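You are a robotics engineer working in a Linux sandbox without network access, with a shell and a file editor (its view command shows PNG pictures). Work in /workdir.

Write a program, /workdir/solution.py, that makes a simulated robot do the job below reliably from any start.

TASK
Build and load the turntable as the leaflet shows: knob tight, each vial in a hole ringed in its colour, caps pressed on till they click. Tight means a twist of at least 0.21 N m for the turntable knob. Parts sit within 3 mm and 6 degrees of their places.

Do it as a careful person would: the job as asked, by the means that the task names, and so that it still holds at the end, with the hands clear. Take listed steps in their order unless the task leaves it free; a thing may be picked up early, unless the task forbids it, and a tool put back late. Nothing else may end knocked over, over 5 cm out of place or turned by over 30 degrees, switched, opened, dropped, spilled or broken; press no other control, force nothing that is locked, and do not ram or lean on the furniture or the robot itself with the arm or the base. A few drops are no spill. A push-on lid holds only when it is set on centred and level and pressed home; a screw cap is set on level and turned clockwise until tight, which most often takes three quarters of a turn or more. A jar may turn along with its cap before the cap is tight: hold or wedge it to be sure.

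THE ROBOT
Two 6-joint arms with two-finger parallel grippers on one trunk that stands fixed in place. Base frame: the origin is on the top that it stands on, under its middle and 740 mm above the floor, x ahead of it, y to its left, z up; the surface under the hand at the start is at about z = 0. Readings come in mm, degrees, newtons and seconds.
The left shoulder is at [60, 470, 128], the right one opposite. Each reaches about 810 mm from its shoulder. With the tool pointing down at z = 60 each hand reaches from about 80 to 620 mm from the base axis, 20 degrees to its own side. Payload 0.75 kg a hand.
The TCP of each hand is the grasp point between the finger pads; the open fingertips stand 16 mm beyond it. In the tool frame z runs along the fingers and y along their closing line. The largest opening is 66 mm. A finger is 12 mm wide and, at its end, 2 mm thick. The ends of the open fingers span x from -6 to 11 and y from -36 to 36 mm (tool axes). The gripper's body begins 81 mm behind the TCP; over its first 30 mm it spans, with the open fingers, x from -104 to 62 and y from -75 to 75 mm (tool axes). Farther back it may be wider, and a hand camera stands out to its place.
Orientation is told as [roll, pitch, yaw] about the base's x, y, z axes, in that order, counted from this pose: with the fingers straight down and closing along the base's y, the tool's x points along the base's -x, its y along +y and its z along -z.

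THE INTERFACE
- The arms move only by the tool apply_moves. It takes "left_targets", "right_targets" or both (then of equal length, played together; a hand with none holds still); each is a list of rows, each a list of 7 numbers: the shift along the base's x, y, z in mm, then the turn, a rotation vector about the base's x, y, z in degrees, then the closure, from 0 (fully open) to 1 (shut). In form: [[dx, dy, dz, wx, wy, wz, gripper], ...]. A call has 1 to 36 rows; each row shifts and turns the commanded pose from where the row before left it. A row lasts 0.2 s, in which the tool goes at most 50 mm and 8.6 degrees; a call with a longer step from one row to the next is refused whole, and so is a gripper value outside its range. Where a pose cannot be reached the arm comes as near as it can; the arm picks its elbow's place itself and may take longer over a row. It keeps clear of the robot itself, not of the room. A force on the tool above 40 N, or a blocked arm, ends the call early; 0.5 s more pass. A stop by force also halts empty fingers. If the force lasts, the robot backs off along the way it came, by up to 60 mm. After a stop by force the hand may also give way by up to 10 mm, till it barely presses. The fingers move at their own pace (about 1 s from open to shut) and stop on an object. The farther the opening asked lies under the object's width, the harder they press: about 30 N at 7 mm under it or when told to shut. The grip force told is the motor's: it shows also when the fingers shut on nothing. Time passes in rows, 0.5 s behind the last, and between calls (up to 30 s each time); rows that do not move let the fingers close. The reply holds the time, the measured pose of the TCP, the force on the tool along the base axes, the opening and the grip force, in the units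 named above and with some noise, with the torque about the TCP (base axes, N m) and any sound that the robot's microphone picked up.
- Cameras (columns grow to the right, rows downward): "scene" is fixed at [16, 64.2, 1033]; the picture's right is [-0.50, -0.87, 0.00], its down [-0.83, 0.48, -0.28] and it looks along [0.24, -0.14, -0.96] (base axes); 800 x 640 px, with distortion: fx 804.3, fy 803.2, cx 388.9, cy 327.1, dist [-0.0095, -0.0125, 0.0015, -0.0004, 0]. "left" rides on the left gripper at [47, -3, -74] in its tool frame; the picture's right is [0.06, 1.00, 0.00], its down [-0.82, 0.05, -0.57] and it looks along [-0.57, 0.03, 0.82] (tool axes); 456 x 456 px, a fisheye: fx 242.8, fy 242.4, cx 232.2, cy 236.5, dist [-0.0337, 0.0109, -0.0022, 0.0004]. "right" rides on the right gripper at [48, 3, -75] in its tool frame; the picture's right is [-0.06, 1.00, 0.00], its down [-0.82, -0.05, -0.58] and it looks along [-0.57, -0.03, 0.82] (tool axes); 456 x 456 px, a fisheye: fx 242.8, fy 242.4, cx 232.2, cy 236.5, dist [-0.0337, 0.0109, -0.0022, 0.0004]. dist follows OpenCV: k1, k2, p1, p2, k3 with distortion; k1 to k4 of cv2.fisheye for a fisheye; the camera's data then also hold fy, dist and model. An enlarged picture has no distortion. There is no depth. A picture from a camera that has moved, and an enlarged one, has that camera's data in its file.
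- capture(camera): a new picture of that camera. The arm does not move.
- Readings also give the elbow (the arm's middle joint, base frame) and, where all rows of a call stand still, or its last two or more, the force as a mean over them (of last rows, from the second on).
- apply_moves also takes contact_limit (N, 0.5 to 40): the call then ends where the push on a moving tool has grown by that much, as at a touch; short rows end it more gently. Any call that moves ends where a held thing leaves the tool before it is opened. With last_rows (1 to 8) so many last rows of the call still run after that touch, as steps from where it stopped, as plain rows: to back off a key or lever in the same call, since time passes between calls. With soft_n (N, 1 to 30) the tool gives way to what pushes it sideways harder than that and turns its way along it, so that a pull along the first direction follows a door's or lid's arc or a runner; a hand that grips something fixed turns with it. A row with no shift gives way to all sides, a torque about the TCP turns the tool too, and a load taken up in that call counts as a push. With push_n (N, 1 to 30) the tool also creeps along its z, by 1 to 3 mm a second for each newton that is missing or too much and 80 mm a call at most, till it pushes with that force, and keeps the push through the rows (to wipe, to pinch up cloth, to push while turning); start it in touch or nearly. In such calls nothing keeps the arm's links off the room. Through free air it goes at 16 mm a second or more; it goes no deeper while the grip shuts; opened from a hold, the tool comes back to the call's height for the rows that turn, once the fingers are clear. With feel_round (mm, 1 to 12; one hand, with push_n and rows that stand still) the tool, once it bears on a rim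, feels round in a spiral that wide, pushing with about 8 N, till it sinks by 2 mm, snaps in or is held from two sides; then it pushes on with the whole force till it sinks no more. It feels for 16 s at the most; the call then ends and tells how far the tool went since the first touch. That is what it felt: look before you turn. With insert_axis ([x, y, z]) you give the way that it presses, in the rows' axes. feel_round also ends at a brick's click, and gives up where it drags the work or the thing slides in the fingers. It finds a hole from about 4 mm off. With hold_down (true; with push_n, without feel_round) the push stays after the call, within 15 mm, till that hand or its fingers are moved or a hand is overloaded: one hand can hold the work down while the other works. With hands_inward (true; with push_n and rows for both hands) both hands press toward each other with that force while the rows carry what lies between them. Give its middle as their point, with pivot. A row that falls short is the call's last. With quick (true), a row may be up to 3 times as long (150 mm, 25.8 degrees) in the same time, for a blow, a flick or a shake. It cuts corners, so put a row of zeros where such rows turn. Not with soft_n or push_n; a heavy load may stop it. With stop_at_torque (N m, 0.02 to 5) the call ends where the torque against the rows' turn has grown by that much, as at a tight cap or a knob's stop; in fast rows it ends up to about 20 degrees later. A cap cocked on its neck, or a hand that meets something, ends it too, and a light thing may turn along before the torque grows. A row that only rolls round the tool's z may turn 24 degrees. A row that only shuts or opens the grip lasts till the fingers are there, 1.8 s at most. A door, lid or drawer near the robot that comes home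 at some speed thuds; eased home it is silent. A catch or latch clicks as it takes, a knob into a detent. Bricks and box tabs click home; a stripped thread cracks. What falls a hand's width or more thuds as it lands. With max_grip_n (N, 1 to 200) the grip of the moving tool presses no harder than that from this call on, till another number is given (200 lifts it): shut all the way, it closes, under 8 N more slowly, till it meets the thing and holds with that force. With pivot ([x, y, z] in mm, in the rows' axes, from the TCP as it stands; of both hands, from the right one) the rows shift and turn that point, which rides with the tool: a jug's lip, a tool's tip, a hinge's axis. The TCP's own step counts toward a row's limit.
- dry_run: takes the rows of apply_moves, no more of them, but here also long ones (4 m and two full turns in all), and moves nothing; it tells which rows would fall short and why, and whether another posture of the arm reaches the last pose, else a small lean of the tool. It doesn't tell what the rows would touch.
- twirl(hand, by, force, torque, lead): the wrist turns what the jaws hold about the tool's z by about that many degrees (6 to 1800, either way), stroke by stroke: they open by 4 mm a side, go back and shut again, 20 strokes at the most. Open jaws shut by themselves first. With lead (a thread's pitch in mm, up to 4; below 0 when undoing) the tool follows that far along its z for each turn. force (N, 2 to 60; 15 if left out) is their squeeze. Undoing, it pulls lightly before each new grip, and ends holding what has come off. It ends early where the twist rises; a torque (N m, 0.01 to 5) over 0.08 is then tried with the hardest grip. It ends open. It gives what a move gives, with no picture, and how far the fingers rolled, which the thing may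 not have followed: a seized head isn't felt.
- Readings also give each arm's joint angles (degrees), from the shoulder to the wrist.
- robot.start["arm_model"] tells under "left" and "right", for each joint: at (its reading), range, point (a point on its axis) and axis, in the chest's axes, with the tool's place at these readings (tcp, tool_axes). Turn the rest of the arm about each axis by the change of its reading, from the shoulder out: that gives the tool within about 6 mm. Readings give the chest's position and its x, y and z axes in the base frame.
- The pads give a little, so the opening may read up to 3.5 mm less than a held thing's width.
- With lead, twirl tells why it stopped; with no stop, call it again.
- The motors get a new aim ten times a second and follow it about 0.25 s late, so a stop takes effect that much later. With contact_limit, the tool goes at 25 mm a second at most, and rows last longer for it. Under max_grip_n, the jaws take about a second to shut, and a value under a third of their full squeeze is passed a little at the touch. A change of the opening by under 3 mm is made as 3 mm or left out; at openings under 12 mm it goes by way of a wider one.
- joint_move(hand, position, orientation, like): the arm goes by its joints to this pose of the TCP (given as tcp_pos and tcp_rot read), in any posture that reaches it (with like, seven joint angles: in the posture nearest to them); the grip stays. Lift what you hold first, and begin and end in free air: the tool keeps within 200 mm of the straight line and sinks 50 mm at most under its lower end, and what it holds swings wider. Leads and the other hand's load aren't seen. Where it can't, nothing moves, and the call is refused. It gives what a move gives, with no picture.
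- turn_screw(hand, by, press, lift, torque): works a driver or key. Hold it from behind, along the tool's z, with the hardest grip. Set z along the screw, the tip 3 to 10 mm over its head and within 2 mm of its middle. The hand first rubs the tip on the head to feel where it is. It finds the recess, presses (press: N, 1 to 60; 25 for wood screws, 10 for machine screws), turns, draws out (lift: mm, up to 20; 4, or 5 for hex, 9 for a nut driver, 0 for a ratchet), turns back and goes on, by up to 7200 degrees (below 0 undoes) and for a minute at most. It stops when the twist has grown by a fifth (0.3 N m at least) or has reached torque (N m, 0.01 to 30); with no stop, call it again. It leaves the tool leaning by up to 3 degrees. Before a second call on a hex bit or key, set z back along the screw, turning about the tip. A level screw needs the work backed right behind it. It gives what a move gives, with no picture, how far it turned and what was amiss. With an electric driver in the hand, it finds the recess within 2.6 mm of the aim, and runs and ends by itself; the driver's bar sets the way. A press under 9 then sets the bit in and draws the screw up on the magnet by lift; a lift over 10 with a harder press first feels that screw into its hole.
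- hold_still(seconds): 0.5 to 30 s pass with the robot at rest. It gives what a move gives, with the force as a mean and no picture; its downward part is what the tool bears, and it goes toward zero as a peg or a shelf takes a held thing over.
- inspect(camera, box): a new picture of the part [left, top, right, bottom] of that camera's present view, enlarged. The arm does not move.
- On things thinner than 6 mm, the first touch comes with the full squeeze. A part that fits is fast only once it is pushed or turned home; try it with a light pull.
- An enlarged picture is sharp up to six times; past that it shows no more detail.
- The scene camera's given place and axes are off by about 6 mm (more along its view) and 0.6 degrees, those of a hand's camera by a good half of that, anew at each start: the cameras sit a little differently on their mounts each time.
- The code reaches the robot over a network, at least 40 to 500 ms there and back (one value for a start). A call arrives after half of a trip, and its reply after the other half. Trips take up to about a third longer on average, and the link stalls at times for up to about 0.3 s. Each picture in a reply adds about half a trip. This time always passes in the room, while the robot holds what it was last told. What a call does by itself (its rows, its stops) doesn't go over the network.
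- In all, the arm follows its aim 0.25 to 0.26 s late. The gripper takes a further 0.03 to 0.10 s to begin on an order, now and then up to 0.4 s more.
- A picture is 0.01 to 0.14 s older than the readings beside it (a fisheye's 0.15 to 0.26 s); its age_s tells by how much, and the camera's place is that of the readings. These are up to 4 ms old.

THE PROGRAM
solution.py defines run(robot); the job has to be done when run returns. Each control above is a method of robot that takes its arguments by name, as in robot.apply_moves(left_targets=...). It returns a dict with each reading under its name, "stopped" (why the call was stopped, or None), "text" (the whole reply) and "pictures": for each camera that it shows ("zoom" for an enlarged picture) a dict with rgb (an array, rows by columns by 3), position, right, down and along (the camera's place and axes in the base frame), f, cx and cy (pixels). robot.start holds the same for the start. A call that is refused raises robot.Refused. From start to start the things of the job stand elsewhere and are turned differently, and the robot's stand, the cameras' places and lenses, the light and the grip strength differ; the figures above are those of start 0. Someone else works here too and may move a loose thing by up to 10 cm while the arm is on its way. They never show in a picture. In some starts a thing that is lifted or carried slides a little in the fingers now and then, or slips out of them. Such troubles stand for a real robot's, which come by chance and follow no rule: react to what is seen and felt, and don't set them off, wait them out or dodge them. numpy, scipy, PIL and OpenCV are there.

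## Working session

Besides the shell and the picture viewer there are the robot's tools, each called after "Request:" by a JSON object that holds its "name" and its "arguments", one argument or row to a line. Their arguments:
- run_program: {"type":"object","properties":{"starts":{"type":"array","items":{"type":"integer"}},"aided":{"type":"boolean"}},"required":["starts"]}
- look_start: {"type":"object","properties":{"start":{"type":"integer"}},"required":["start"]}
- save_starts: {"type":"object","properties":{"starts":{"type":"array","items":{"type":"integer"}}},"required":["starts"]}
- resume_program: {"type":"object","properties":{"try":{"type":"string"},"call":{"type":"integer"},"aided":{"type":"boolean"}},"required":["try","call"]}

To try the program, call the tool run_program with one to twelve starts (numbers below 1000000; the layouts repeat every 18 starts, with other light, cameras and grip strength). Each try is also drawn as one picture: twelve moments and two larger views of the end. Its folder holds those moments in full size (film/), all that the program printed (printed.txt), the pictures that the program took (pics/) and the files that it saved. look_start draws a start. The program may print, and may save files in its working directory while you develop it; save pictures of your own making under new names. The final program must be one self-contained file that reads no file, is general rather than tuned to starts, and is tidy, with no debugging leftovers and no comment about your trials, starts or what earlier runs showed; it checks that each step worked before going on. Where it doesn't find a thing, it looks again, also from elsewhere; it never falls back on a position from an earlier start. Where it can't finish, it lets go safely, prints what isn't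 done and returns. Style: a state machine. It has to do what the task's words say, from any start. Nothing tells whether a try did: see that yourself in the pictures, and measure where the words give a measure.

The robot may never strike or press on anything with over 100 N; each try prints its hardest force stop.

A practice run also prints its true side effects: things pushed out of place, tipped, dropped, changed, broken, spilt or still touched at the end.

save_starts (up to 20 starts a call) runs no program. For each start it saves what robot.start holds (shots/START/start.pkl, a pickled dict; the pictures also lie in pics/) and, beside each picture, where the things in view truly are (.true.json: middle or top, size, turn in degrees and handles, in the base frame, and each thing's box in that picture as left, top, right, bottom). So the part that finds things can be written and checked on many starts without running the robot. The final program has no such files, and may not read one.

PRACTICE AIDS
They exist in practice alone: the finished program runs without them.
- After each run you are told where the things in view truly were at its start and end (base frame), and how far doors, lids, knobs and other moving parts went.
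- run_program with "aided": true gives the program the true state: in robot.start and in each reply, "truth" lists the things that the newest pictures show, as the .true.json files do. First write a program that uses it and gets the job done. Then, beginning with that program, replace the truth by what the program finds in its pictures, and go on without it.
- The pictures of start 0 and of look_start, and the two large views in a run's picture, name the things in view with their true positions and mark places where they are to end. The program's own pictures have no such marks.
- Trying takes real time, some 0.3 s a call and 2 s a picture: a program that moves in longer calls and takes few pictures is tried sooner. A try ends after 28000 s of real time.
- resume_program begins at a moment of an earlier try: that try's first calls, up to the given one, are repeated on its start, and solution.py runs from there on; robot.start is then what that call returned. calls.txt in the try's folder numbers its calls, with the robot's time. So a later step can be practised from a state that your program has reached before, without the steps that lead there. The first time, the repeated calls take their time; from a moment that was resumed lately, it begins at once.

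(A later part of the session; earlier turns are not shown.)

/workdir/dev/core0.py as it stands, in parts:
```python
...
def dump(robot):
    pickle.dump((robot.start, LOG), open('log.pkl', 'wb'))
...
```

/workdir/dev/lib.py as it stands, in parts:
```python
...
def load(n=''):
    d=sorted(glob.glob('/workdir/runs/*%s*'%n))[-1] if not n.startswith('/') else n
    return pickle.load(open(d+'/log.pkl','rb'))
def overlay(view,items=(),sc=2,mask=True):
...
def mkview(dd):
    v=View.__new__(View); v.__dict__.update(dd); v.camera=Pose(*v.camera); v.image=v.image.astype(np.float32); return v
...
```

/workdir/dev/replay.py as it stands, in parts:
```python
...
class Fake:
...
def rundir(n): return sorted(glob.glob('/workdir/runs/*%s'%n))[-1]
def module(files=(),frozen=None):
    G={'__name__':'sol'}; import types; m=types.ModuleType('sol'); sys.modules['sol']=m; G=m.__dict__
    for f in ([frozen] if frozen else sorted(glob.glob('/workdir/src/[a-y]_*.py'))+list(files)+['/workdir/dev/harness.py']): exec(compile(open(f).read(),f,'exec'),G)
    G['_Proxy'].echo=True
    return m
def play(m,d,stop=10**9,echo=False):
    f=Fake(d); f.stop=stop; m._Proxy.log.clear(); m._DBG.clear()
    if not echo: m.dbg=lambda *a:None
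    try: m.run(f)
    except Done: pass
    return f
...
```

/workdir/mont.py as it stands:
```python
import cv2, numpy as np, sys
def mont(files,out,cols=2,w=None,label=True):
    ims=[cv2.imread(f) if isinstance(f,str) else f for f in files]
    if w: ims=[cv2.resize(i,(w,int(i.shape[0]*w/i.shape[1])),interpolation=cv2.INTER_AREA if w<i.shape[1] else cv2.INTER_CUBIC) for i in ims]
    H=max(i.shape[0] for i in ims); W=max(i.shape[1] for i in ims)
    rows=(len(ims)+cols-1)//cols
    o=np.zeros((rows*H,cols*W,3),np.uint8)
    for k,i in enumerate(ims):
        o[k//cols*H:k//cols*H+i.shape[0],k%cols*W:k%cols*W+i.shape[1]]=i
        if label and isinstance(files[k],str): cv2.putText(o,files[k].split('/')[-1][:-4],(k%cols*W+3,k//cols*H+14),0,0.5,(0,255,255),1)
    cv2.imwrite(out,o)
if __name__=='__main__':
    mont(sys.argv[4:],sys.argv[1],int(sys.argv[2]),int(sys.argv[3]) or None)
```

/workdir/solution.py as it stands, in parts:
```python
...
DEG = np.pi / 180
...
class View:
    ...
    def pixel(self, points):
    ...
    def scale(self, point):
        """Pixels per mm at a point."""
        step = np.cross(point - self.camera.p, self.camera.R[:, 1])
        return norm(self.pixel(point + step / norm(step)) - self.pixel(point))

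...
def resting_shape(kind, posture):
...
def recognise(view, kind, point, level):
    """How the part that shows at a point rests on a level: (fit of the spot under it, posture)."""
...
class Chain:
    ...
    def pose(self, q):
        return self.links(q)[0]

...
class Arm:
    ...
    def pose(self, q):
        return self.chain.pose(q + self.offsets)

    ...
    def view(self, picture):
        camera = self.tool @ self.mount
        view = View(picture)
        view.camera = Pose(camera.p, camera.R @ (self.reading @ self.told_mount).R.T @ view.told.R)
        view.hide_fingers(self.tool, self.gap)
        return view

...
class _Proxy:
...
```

```bash
cd /workdir; grep -E "examine|==|TROUBLE|search|stood|gripped|state (salv|put|rev|rel)|twist" runs/031_start8/dbg.txt | cut -c1-190
```

```text
[256] state search
[256] search 0 ['spacer', 'knob', 'cap', 'blue', 'green', 'orange'] None
[256] state search
[256] search 1 ['spacer', 'knob', 'cap', 'blue', 'green', 'orange'] None
[260] examine cap [356.1 275.1  13.0] 1 0.34 44 [349.3 273.9   3.8] -86.73
[261] examine cap [225.8 274.3  13.0] 2 0.43 100 [226.8 279.5   4.3] 0.0
[262] examine blue [253.7 315.5  13.0] 2 0.33 83 [244.2 314.6   3.6] -0.0
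[263] examine green [298.6 322.4  13.0] 2 0.3 83 [284.9 321.1   3.6] 0.0
[264] examine orange [335.6 295.8  13.0] 1 0.28 83 [331.4 297.2   4.1] 38.51
[267] examine blue [260.6 197.6  13.0] 1 0.22 78 [262.4 204.5   4.1] 127.02
[270] examine cap [21.8 20.3  9.0] 1 0.25 44 [18.0 14.1  0.1] -35.5
[271] examine cap [-40.1 -19.7   9.0] 1 0.39 44 [-42.7 -17.1   0.0] 138.81
[272] examine cap [-13.8  47.7   9.0] 1 0.41 100 [-11.1  41.4   0.1] -71.96
[273] examine cap [-35.1  22.9   9.0] 1 0.41 44 [-38.2  14.8   0.0] 121.69
[276] examine spacer [385.9 100.5   9.0] 0 0.84 88 [391.3  93.5  -0.0] -0.0
[277] examine cap [285.1 225.7  13.0] 1 0.27 100 [276.6 219.6   3.9] 103.25
[278] examine cap [466.9 185.5   9.0] 2 0.89 100 [467.6 187.7   1.3] -0.0
[279] examine cap [384.8 110.5   9.0] 1 0.36 44 [382.8 105.7  -0.0] -151.7
[280] examine cap [324.2 208.8  13.0] 1 0.43 44 [325.0 209.4   4.1] -19.41
[281] examine cap [261.9 310.8  13.0] 1 0.52 100 [261.2 313.2   4.4] 112.69
[282] examine cap [279.4 201.9  13.0] 2 0.49 100 [280.3 201.4   4.6] 0.0
[283] examine cap [248.4 222.7  13.0] 2 0.47 100 [244.2 227.8   4.4] 0.0
[284] examine green [351.2 245.4  13.0] 2 0.34 83 [349.5 235.8   3.6] -0.0
[285] examine green [307.3 316.9  13.0] 2 0.36 83 [310.1 299.7   3.6] -0.0
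[286] examine orange [324.5 208.7  13.0] 2 0.27 82 [325.9 203.1   3.9] 0.0
[289] examine cap [347.7 297.3  13.0] 2 0.6 100 [349.4 297.0   4.5] -0.0
[290] examine green [314.2 325.1  13.0] 2 0.32 82 [324.5 319.3   3.9] 0.0
[291] examine green [358.1 255.6  13.0] 2 0.32 82 [363.7 255.2   3.7] -0.0
[292] examine orange [348.1 297.2  13.0] 1 0.31 83 [351.7 301.6   4.1] -73.1
[299] examine cap [ 59.8 358.5   9.0] 1 0.36 44 [ 62.7 358.4   0.1] 90.4
[303] examine cap [ 386.4 -342.0    9.0] 1 0.12 100 [ 386.1 -344.5   -0.0] -0.15
[304] examine cap [ 211.8 -412.6    9.0] 1 0.66 100 [ 210.7 -410.1    0.0] 94.22
[307] examine orange [  69.9 -204.8    9.0] 1 0.71 35 [  69.0 -194.6   -0.0] -127.49
[310] examine spacer [ 442.2 -197.2    9.0] 1 0.14 88 [ 442.2 -204.1    0.0] 52.04
[311] examine spacer [ 377.6 -270.9    9.0] 1 0.25 64 [ 377.6 -273.0   -0.0] 0.38
[324] examine spacer [ 384.4 -244.9    9.0] 1 0.14 88 [ 382.3 -247.8   -0.1] 55.55
[327] examine spacer [ 439.2 -248.1    9.0] 1 0.18 88 [ 433.1 -251.7    0.1] 79.79
[331] state search
[331] search 2 ['spacer'] None
[336] examine spacer [ 389.0 -305.7    9.0] 1 0.14 88 [ 388.3 -308.7   -0.0] 94.39
[347] examine spacer [380.2 107.0   9.0] 1 0.93 88 [381.5 107.4   0.3] 28.61
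[347] == salvage cap 2 -> 1 left 20.0 35.0 1.1 [467.6 187.7   0.0]
[347] state salvage
[351] examine cap [467.6 187.7   6.3] 2 1.0 88 [467.2 188.5   0.9] 0.0
[356] gripped 18.8 32.9
[357] state put_aside
[362] stood [-0.0  0.1 -0.3] 0.49
[364] == salvage cap 1 -> 1 left 20.0 0.0 7.06 [261.2 313.2   4.0]
[364] state salvage
[367] examine cap [261.2 313.2  14.0] 2 0.48 100 [257.2 319.4   5.0] -0.0
[367] TROUBLE the cap is not where it was   
[369] == salvage cap 2 -> 1 left 20.0 40.0 0.0 [349.4 297.0   4.0]
[369] state salvage
[372] examine cap [349.4 297.0  10.3] 2 0.64 100 [346.1 295.2   6.3] -0.0
[376] gripped 0.0 26.4
[376] TROUBLE the fingers missed the cap   
[378] == salvage cap 1 -> 0 right 20.0 35.0 6.78 [ 210.7 -410.1    0.0]
[378] state salvage
[380] TROUBLE the right arm was stopped on its way stopped in row 14: the arm was blocked (arm near the robot's body)  
[382] == salvage cap 1 -> 0 right 20.0 35.0 6.78 [ 210.7 -410.1    0.0]
[382] state salvage
[385] examine cap [ 210.7 -410.1   10.0] 1 0.55 44 [ 212.0 -409.7   -0.0] 95.02
[389] gripped 18.8 33.2
[390] state put_aside
[395] stood [ 0.2  1.1 -0.8] 0.31
[397] == salvage spacer 1 -> 1 left 16.0 10.0 7.6 [381.5 107.4   0.0]
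[397] state salvage
[401] examine spacer [381.5 107.4   7.0] 1 0.86 64 [380.4 106.6   0.2] 28.77
[405] gripped 15.8 32.8
[406] state put_aside
[410] stood [ 0.5 -0.3 -1.2] 0.48
[412] == salvage cap 1 -> 0 left 20.0 35.0 0.76 [405.0 205.1   0.0]
[412] state salvage
[415] examine cap [405.0 205.1  10.0] 1 0.55 44 [404.9 201.2   0.5] 45.97
[415] TROUBLE the cap lies otherwise than it seemed to   
[417] == salvage cap 1 -> 0 left 20.0 35.0 0.54 [404.9 201.2   0.0]
[417] state salvage
[420] examine cap [404.9 201.2  10.0] 1 0.66 44 [406.4 202.7  -0.1] -134.23
[420] TROUBLE the cap lies otherwise than it seemed to   
[422] == salvage spacer 1 -> 0 left 14.0 35.0 0.49 [355.5 129.7   0.0]
[422] state salvage
[425] examine spacer [355.5 129.7   7.0] 1 0.95 64 [355.9 130.2  -1.1] 29.37
[429] gripped 12.2 32.2
[430] state put_aside
[435] stood [2.6 0.1 0.5] 0.85
[437] == spacer 1 right 27.0 1.85 [391.3  93.5   0.0]
[447] gripped 12.2 33.0
[464] == spacer 2 right 27.0 2.89 [357.6 130.1   0.0]
[471] gripped 12.5 33.6
[485] == spacer 3 right 0.0 0.15 [ 280.2 -213.5   -0.0]
[492] gripped 12.9 33.1
[509] == hole plate left 10.0 0.48 [290.6 264.2   0.0]
[518] gripped 28.1 33.4
[535] == knob right 0.0 0.0 [108.0  83.5   0.0]
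[544] gripped 29.4 32.9
[629] twist 0.09   [ 0.0  0.5 21.8] 29.7
[630] twist 0.19   [ 0.0  0.5 21.5] 29.7
[631] twist 0.24   [ 0.0  0.5 21.4] 29.4
[632] twist 0.26   [ 0.0  0.5 21.3] 29.4
[633] twist 0.30   [ 0.2  0.3 21.2] 29.4
[634] twist 0.37   [ 0.2  0.4 21.1] 29.4
[639] == vial in hole 1 right 10.0 0.26 [202.0 103.6  -0.0]
[646] gripped 19.1 33.3
[658] == vial in hole 2 right 0.0 0.02 [ 204.1 -317.5   -0.0]
[661] examine orange [ 204.1 -317.5   22.5] 1 0.82 83 [ 197.6 -321.8    1.3] -23.02
[661] TROUBLE the orange lies otherwise than it seemed to   
[663] == salvage orange 1 -> 0 right 20.5 35.0 0.31 [ 197.6 -321.8    0.0]
[663] state salvage
[666] examine orange [ 197.6 -321.8   10.2] 1 0.86 83 [ 197.8 -322.6    1.0] -23.46
[670] gripped 18.8 32.6
[671] state put_aside
[676] stood [-0.0  0.8 -1.1] 0.1
[678] == vial in hole 2 right 0.0 0.02 [ 180.0 -319.2    0.0]
[687] gripped 18.8 32.7
[703] == vial in hole 3 right 0.0 0.02 [ 172.1 -245.9   -0.0]
[711] gripped 18.8 32.7
[723] == vial in hole 4 right 0.0 0.01 [  80.3 -206.8    0.0]
[726] examine orange [  80.3 -206.8   22.5] 1 0.65 83 [  70.8 -194.2    1.8] -130.48
[726] TROUBLE the orange lies otherwise than it seemed to   
[728] == salvage orange 1 -> 0 right 20.5 35.0 1.46 [  70.8 -194.2    0.0]
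[728] state salvage
[731] examine orange [  70.8 -194.2   10.2] 1 0.92 83 [  69.4 -195.3    2.0] -130.86
[735] gripped 18.8 32.8
[736] state put_aside
[741] stood [-1.1  1.5 -0.3] 0.6
[743] == vial in hole 4 right 0.0 0.01 [ 128.9 -168.5    0.0]
[750] gripped 19.1 33.2
[765] == vial in hole 5 right 10.0 4.86 [ 446.5 -354.1   -0.0]
[772] gripped 18.8 32.7
[783] == vial in hole 6 left 10.0 0.26 [471.9 143.7  -0.0]
[792] gripped 19.1 32.8
[805] == salvage cap 1 -> 0 left 20.0 35.0 0.76 [406.4 202.7   0.0]
[805] state salvage
[808] examine cap [406.4 202.7  10.0] 1 0.57 44 [404.7 201.9  -0.2] 47.15
[808] TROUBLE the cap lies otherwise than it seemed to   
[810] == salvage cap 1 -> 0 left 20.0 40.0 0.6 [404.7 201.9   0.0]
[810] state salvage
[813] examine cap [404.7 201.9  10.0] 1 0.45 44 [406.5 203.2  -0.4] -136.58
[813] TROUBLE the cap is not where it was   
[815] state search
[815] search 0 ['cap'] [404.7 201.9   0.0]
[818] examine cap [382.0  24.0  53.0] 1 0.2 44 [390.4  20.8  44.1] -2.65
[819] examine cap [337.9  15.8  53.0] 1 0.27 44 [328.6  26.1  43.9] -33.21
[820] examine cap [410.3 202.5   9.0] 1 0.5 44 [408.7 204.1   0.1] -134.19
[822] state search
[822] search 1 ['cap'] [404.7 201.9   0.0]
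[825] examine cap [406.3 205.2   9.0] 1 0.41 44 [408.0 204.7  -0.0] 48.46
[831] == cap in hole 1 right 0.0 0.01 [ 205.2 -418.9    0.0]
[839] gripped 18.8 33.1
[865] == cap in hole 2 right 0.0 0.0 [ 244.8 -178.9   -0.0]
[872] gripped 18.8 32.8
[898] == cap in hole 3 right 0.0 0.01 [220.3  -7.3  -0.0]
[907] gripped 19.1 33.0
[930] == cap in hole 4 right 0.0 0.01 [125.8 -54.4  -0.0]
[937] gripped 19.1 32.5
[964] == cap in hole 5 right 0.0 0.01 [ 271.3 -399.2   -0.0]
[972] gripped 18.8 32.9
[996] == cap in hole 6 left 10.0 0.26 [398.1 191.5  -0.0]
[1000] examine cap [398.1 191.5   6.3] 1 0.75 44 [406.6 202.0  -0.2] 45.9
[1000] TROUBLE the cap lies otherwise than it seemed to   
[1002] == salvage cap 1 -> 0 left 20.0 35.0 0.54 [406.6 202.0   0.0]
[1002] state salvage
[1005] examine cap [406.6 202.0  10.0] 1 0.64 44 [406.7 202.8  -0.1] -134.24
[1005] TROUBLE the cap lies otherwise than it seemed to   
[1007] == salvage cap 1 -> 0 left 20.0 35.0 0.76 [406.7 202.8   0.0]
[1007] state salvage
[1010] examine cap [406.7 202.8  10.0] 1 0.55 44 [405.2 201.0   0.5] 46.1
[1010] TROUBLE the cap lies otherwise than it seemed to   
[1012] == salvage cap 1 -> 0 left 20.0 40.0 0.59 [405.2 201.0   0.0]
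[1012] state salvage
[1015] examine cap [405.2 201.0  10.0] 1 0.61 44 [406.5 203.1  -0.2] -134.07
[1015] TROUBLE the cap lies otherwise than it seemed to   
[1017] == salvage cap 1 -> 0 left 20.0 40.0 0.83 [406.5 203.1   0.0]
[1017] state salvage
[1020] examine cap [406.5 203.1  10.0] 1 0.52 44 [404.8 201.1   0.0] -134.07
[1024] gripped 18.8 33.0
[1025] state put_aside
[1030] stood [ 1.0 -0.2  0.3] 0.32
[1032] == cap in hole 6 left 10.0 0.26 [406.0 204.8   0.0]
[1039] gripped 19.5 32.8
[1067] state review
```

```bash
cd /workdir; cat dev/pics.py; ls runs/031_start8/pics | head -5; ls runs/031_start8/pics | wc -l; cat dev/calls.py; cd dev; python3 calls.py 031_start8 120 127
```

```text
# pics.py cols width RUN:call,call ... -> v/a.png
from replay import *
ims=[]
for a in sys.argv[3:]:
    r,c=a.split(':'); f=Fake(rundir(r))
    for n in map(int,c.split(',')):
        i=max(k for k in f.pic if k<n); im=cv2.imread(f.pic[i]); im=np.clip(im*(150/np.percentile(im,80)),0,255).astype(np.uint8); cv2.putText(im,'%s %d'%(r,i+1),(4,20),0,.7,(0,255,255),2); ims.append(im)
mont(ims,'../v/a.png',int(sys.argv[1]),int(sys.argv[2]))
1002_right.json
1002_right.png
1003_zoom.json
1003_zoom.png
1013_right.json
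530
from replay import *
import re
np.set_printoptions(precision=1,suppress=True,linewidth=220)
f=Fake(rundir(sys.argv[1]))
def extra(t): return ' | '.join(l for l in t.split('\n') if not re.match(r'(t|(left|right)_[a-z_ ]+|chest \w+):',l) and 'joints allow' not in l)
for i,(n,k,r) in enumerate(f.log,1):
    if isinstance(r,str): print(i,n,r[:200]); continue
    h='left' if 'left_targets' in k or k.get('hand')=='left' else 'right'
    inr=len(sys.argv)>3 and int(sys.argv[2])<=i<=int(sys.argv[3])
    if n in('capture','inspect'):
        if inr: print(i,n,os.path.basename(f.pic[i-1]))
        continue
    x=extra(r['text'])
    if inr or (len(sys.argv)==2 and x and 'changed by as much' not in x):
        rows=np.array(k.get(h+'_targets',[[0]*7])); print(i,n,h[0],len(rows),rows[:,:3].sum(0),{a:b for a,b in k.items() if 'targets' not in a and a!='hand'} or '',r.get('t'),r.get(h+'_tcp_pos'),'F',r.get(h+'_contact_force'),r.get(h+'_finger_gap'),x[:420])
120 apply_moves l 6 [ 0.9  2.6 -3.7] {'contact_limit': 11.0} 843.2 [355.2, 291.3, 20.1] F [0.6, -0.8, 0.4] 35.6 
121 apply_moves l 1 [0. 0. 0.]  844.5 [354.8, 291.6, 18.7] F [-1.3, 0.6, 0.5] 0.0 
122 apply_moves l 1 [0. 0. 0.]  845.6 [355.3, 292.1, 18.4] F [1.1, -0.5, 0.8] 11.9 
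123 apply_moves l 10 [ 3.1 -2.2 55.8]  848.3 [354.7, 292.4, 64.1] F [0.3, -0.2, -1.3] 11.9 
124 apply_moves l 8 [-110.8  167.9  176.6]  850.7 [248.3, 457.7, 252.1] F [1.3, 0.6, 1.3] 11.9 
125 apply_moves r 18 [ -41.5   46.  -188.1]  854.0 [205.4, -403.6, 76.3] F [0.3, -1.3, -2.1] 66.0 stops so far: 1 | stopped in row 14 (right hand): the arm was blocked (arm near the robot's body); the commanded pose is now the measured one
126 apply_moves r 1 [0. 0. 0.]  854.9 [205.4, -403.4, 76.4] F [-0.2, 0.0, -1.8] 66.0 stops so far: 1
127 apply_moves r 10 [ 2.   4.  49.2]  857.5 [207.6, -399.3, 125.0] F [-0.1, 0.9, -2.3] 66.0 stops so far: 1
```

```bash
cd /workdir/dev; python3 pics.py 5 300 031_start8:49,130,160,165,553,558,565,570,745,750,755,760,765,117,34; python3 - <<'E'
from replay import *
f=Fake(rundir('031_start8'))
for i in (123,124,126,128):
    n,k,r=f.log[i]; print(i+1,r['right_joint angles'],r['right_elbow'],r['right_tcp_rot'],r['right_tcp_pos'])
print(np.array(f.log[124][1]['right_targets']).round(1))
print(f.start['arm_model']['right']['range'])
E
```

```text
124 [4.2, -31.9, 0.0, 115.2, 2.4, 98.8, 3.3] [-48.2, -477.9, 413.9] [2.3, 2.1, 1.2] [241.6, -448.3, 249.9]
125 [47.0, -10.2, 0.0, 139.5, -18.1, 79.4, -23.9] [64.2, -465.9, 433.9] [-1.6, 32.9, 78.3] [205.4, -403.6, 76.3]
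127 [47.1, -16.6, 0.0, 133.9, -17.5, 89.5, -27.5] [41.1, -491.1, 433.1] [-1.9, 31.6, 78.3] [207.6, -399.3, 125.0]Traceback (most recent call last):
  File "<stdin>", line 4, in <module>
KeyError: 'right_joint angles'
```

View /workdir/v/a.png

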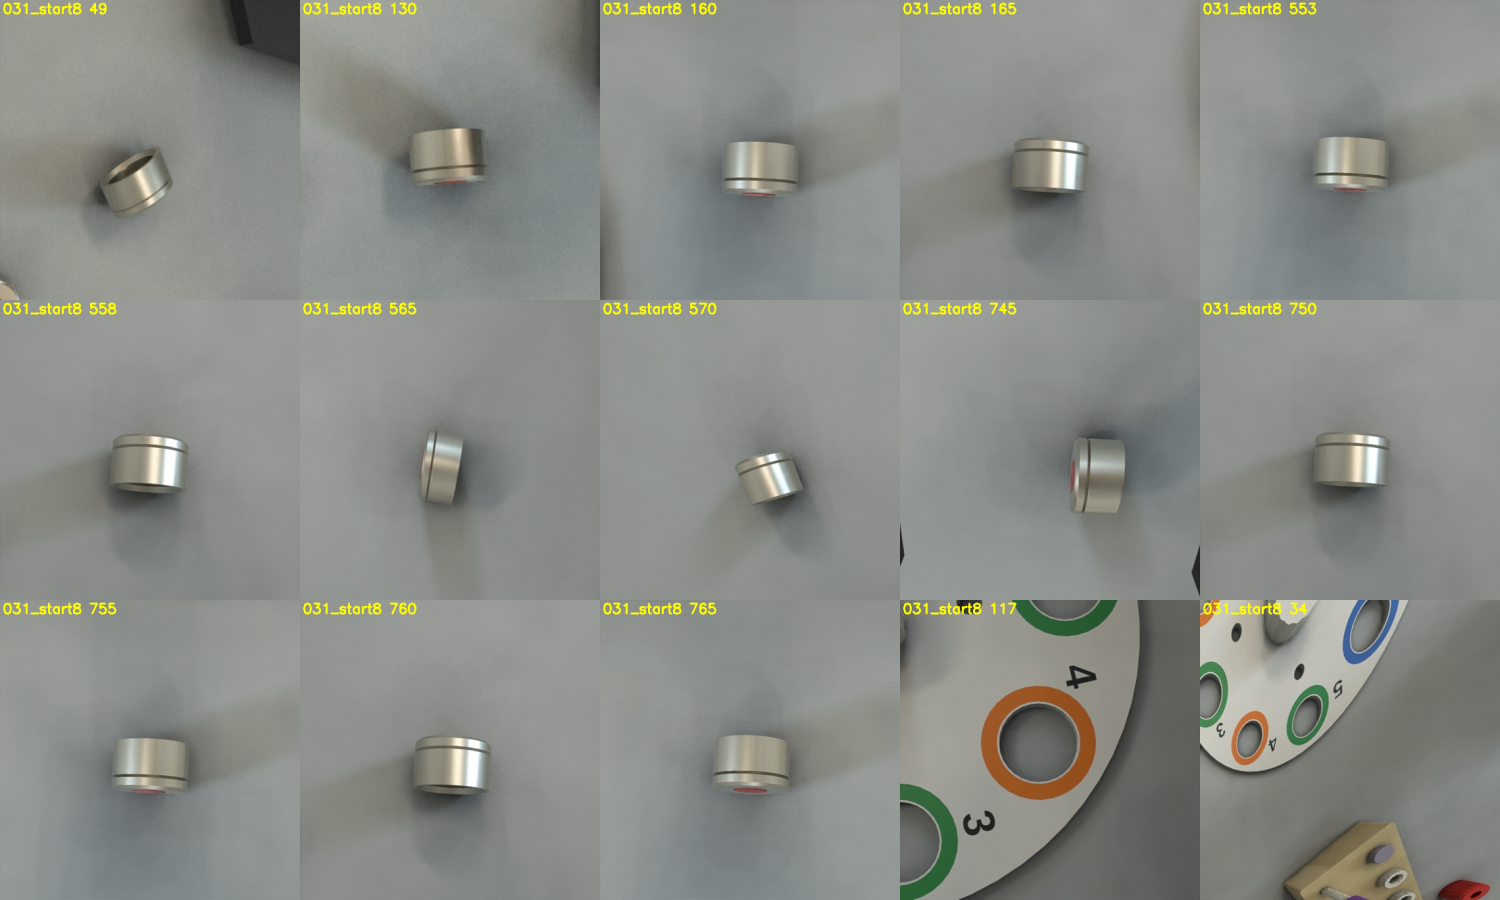

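```bash
cd /workdir/dev; cat replay.py
```

```text
"""replay logged replies through the current code: replay(run_dir, extra_files, hook)"""
import glob,pickle,sys,os,cv2,numpy as np
sys.path.insert(0,'/workdir')
from mont import mont
class Done(BaseException): pass
class Fake:
    class Refused(Exception): pass
    def __init__(s,d):
        s.d=d; s.start,s.log=pickle.load(open(d+'/calls.pkl','rb')); s.i=0; s.stop=10**9
        s.pics=sorted((f for f in glob.glob(d+'/pics/*.png') if not os.path.basename(f).startswith('000_')),key=lambda f:int(os.path.basename(f).split('_')[0]))
        s.pic={}; k=len(s.pics)-sum(isinstance(r,dict) and bool(r['pictures']) for n,kw,r in s.log)
        for i,(n,kw,r) in enumerate(s.log):
            if isinstance(r,dict) and r['pictures']: s.pic[i]=s.pics[k]; k+=1
    def reply(s,i):
        r=s.log[i][2]
        if isinstance(r,str): raise s.Refused(r)
        r=dict(r); r['pictures']={k:dict(p,rgb=cv2.imread(s.pic[i])[...,::-1].copy()) for k,p in r['pictures'].items()}
        return r
    def __getattr__(s,n):
        def g(**k):
            if s.i>=min(len(s.log),s.stop): raise Done
            if s.log[s.i][0]!=n: print('DIVERGED at',s.i,n,s.log[s.i][0]); raise Done
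            s.i+=1; return s.reply(s.i-1)
        return g
def rundir(n): return sorted(glob.glob('/workdir/runs/*%s'%n))[-1]
def module(files=(),frozen=None):
    G={'__name__':'sol'}; import types; m=types.ModuleType('sol'); sys.modules['sol']=m; G=m.__dict__
    for f in ([frozen] if frozen else sorted(glob.glob('/workdir/src/[a-y]_*.py'))+list(files)+['/workdir/dev/harness.py']): exec(compile(open(f).read(),f,'exec'),G)
    G['_Proxy'].echo=True
    return m
def play(m,d,stop=10**9,echo=False):
    f=Fake(d); f.stop=stop; m._Proxy.log.clear(); m._DBG.clear()
    if not echo: m.dbg=lambda *a:None
    try: m.run(f)
    except Done: pass
    return f
def truth(d):
    s=int(d.split('start')[-1])%18; T={}
    for f in glob.glob('/workdir/shots/%d/pics/*.true.json'%s):
        import json; j=json.load(open(f)); j=j if isinstance(j,list) else j.get('things',j)
        for t in j: T[(t['name'],tuple(t['centre']))]=t
    return T
```

```bash
cd /workdir/dev; cat > t29.py <<'E'
# dump the views that recognise() was given in a run (needs the solution.py of that run)
from replay import *
d=rundir(sys.argv[1]); m=module(frozen=sys.argv[2]); m._Proxy.echo=True
out=[]; old=m.recognise
def rec(view,kind,point,level):
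    r=old(view,kind,point,level); dd=dict(view.__dict__); dd['camera']=(view.camera.p,view.camera.R); del dd['told']; dd.pop('edginess',None); dd['image']=view.image.astype(np.float16)
    out.append((len(m._Proxy.log)+m._Proxy.first,dd,kind,point,level,r[1],r[0].share,r[0].pose.p,r[0].pose.yaw)); return r
m.recognise=rec
play(m,d); pickle.dump(out,open(d+'/examined.pkl','wb')); print(len(out))
E
cp ../solution.py /tmp/sol031.py; time python3 t29.py 031_start8 /tmp/sol031.py | tail -5
cat > t30.py <<'E'
from lib import *
ims=[]
for n,dd,k,pt,lv,po,sh,p,yaw in pickle.load(open('../runs/031_start8/examined.pkl','rb')):
    if n in(304,385,415,420,813,820,1000,1005):
        v=mkview(dd); f,po=recognise(v,k,pt,lv); print(n,po,f.share,f.count,f.pose.p,f.pose.yaw/DEG)
        im=overlay(v,[(resting_shape(k,po),f.pose)],3); c=(v.pixel(f.pose([0,0,10]))*3).astype(int); h=int(v.scale(pt)*16*3)
        ims.append(im[c[1]-h:c[1]+h,c[0]-h:c[0]+h])
mont(ims,'../v/a.png',4,400)
E
python3 t30.py
```

```text
salvage: the cap lies otherwise than it seemed to
salvage: the cap lies otherwise than it seemed to
The turntable is built and loaded.
calls 829 real 75
58
304 1 0.67 100 [ 210.68 -410.08    0.03] 94.26172265490202
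385 1 0.5227272727272727 44 [ 212.02 -409.72   -0.07] 95.1242902105
415 1 0.5454545454545454 44 [ 404.88  201.17    0.52] 45.97245528427191
420 1 0.6590909090909091 44 [406.38 202.72  -0.13] -134.23021122858086
813 1 0.5227272727272727 44 [406.37 203.21  -0.34] 46.15566235511521
820 1 0.5 44 [ 408.72  204.10    0.06] -134.16932719653929
1000 1 0.7727272727272727 44 [406.55 201.97  -0.14] 45.944044318414
1005 1 0.6363636363636364 44 [406.68 202.82  -0.09] -134.21336436130906
real	1m16.173s
user	1m15.776s
sys	0m1.314s
```

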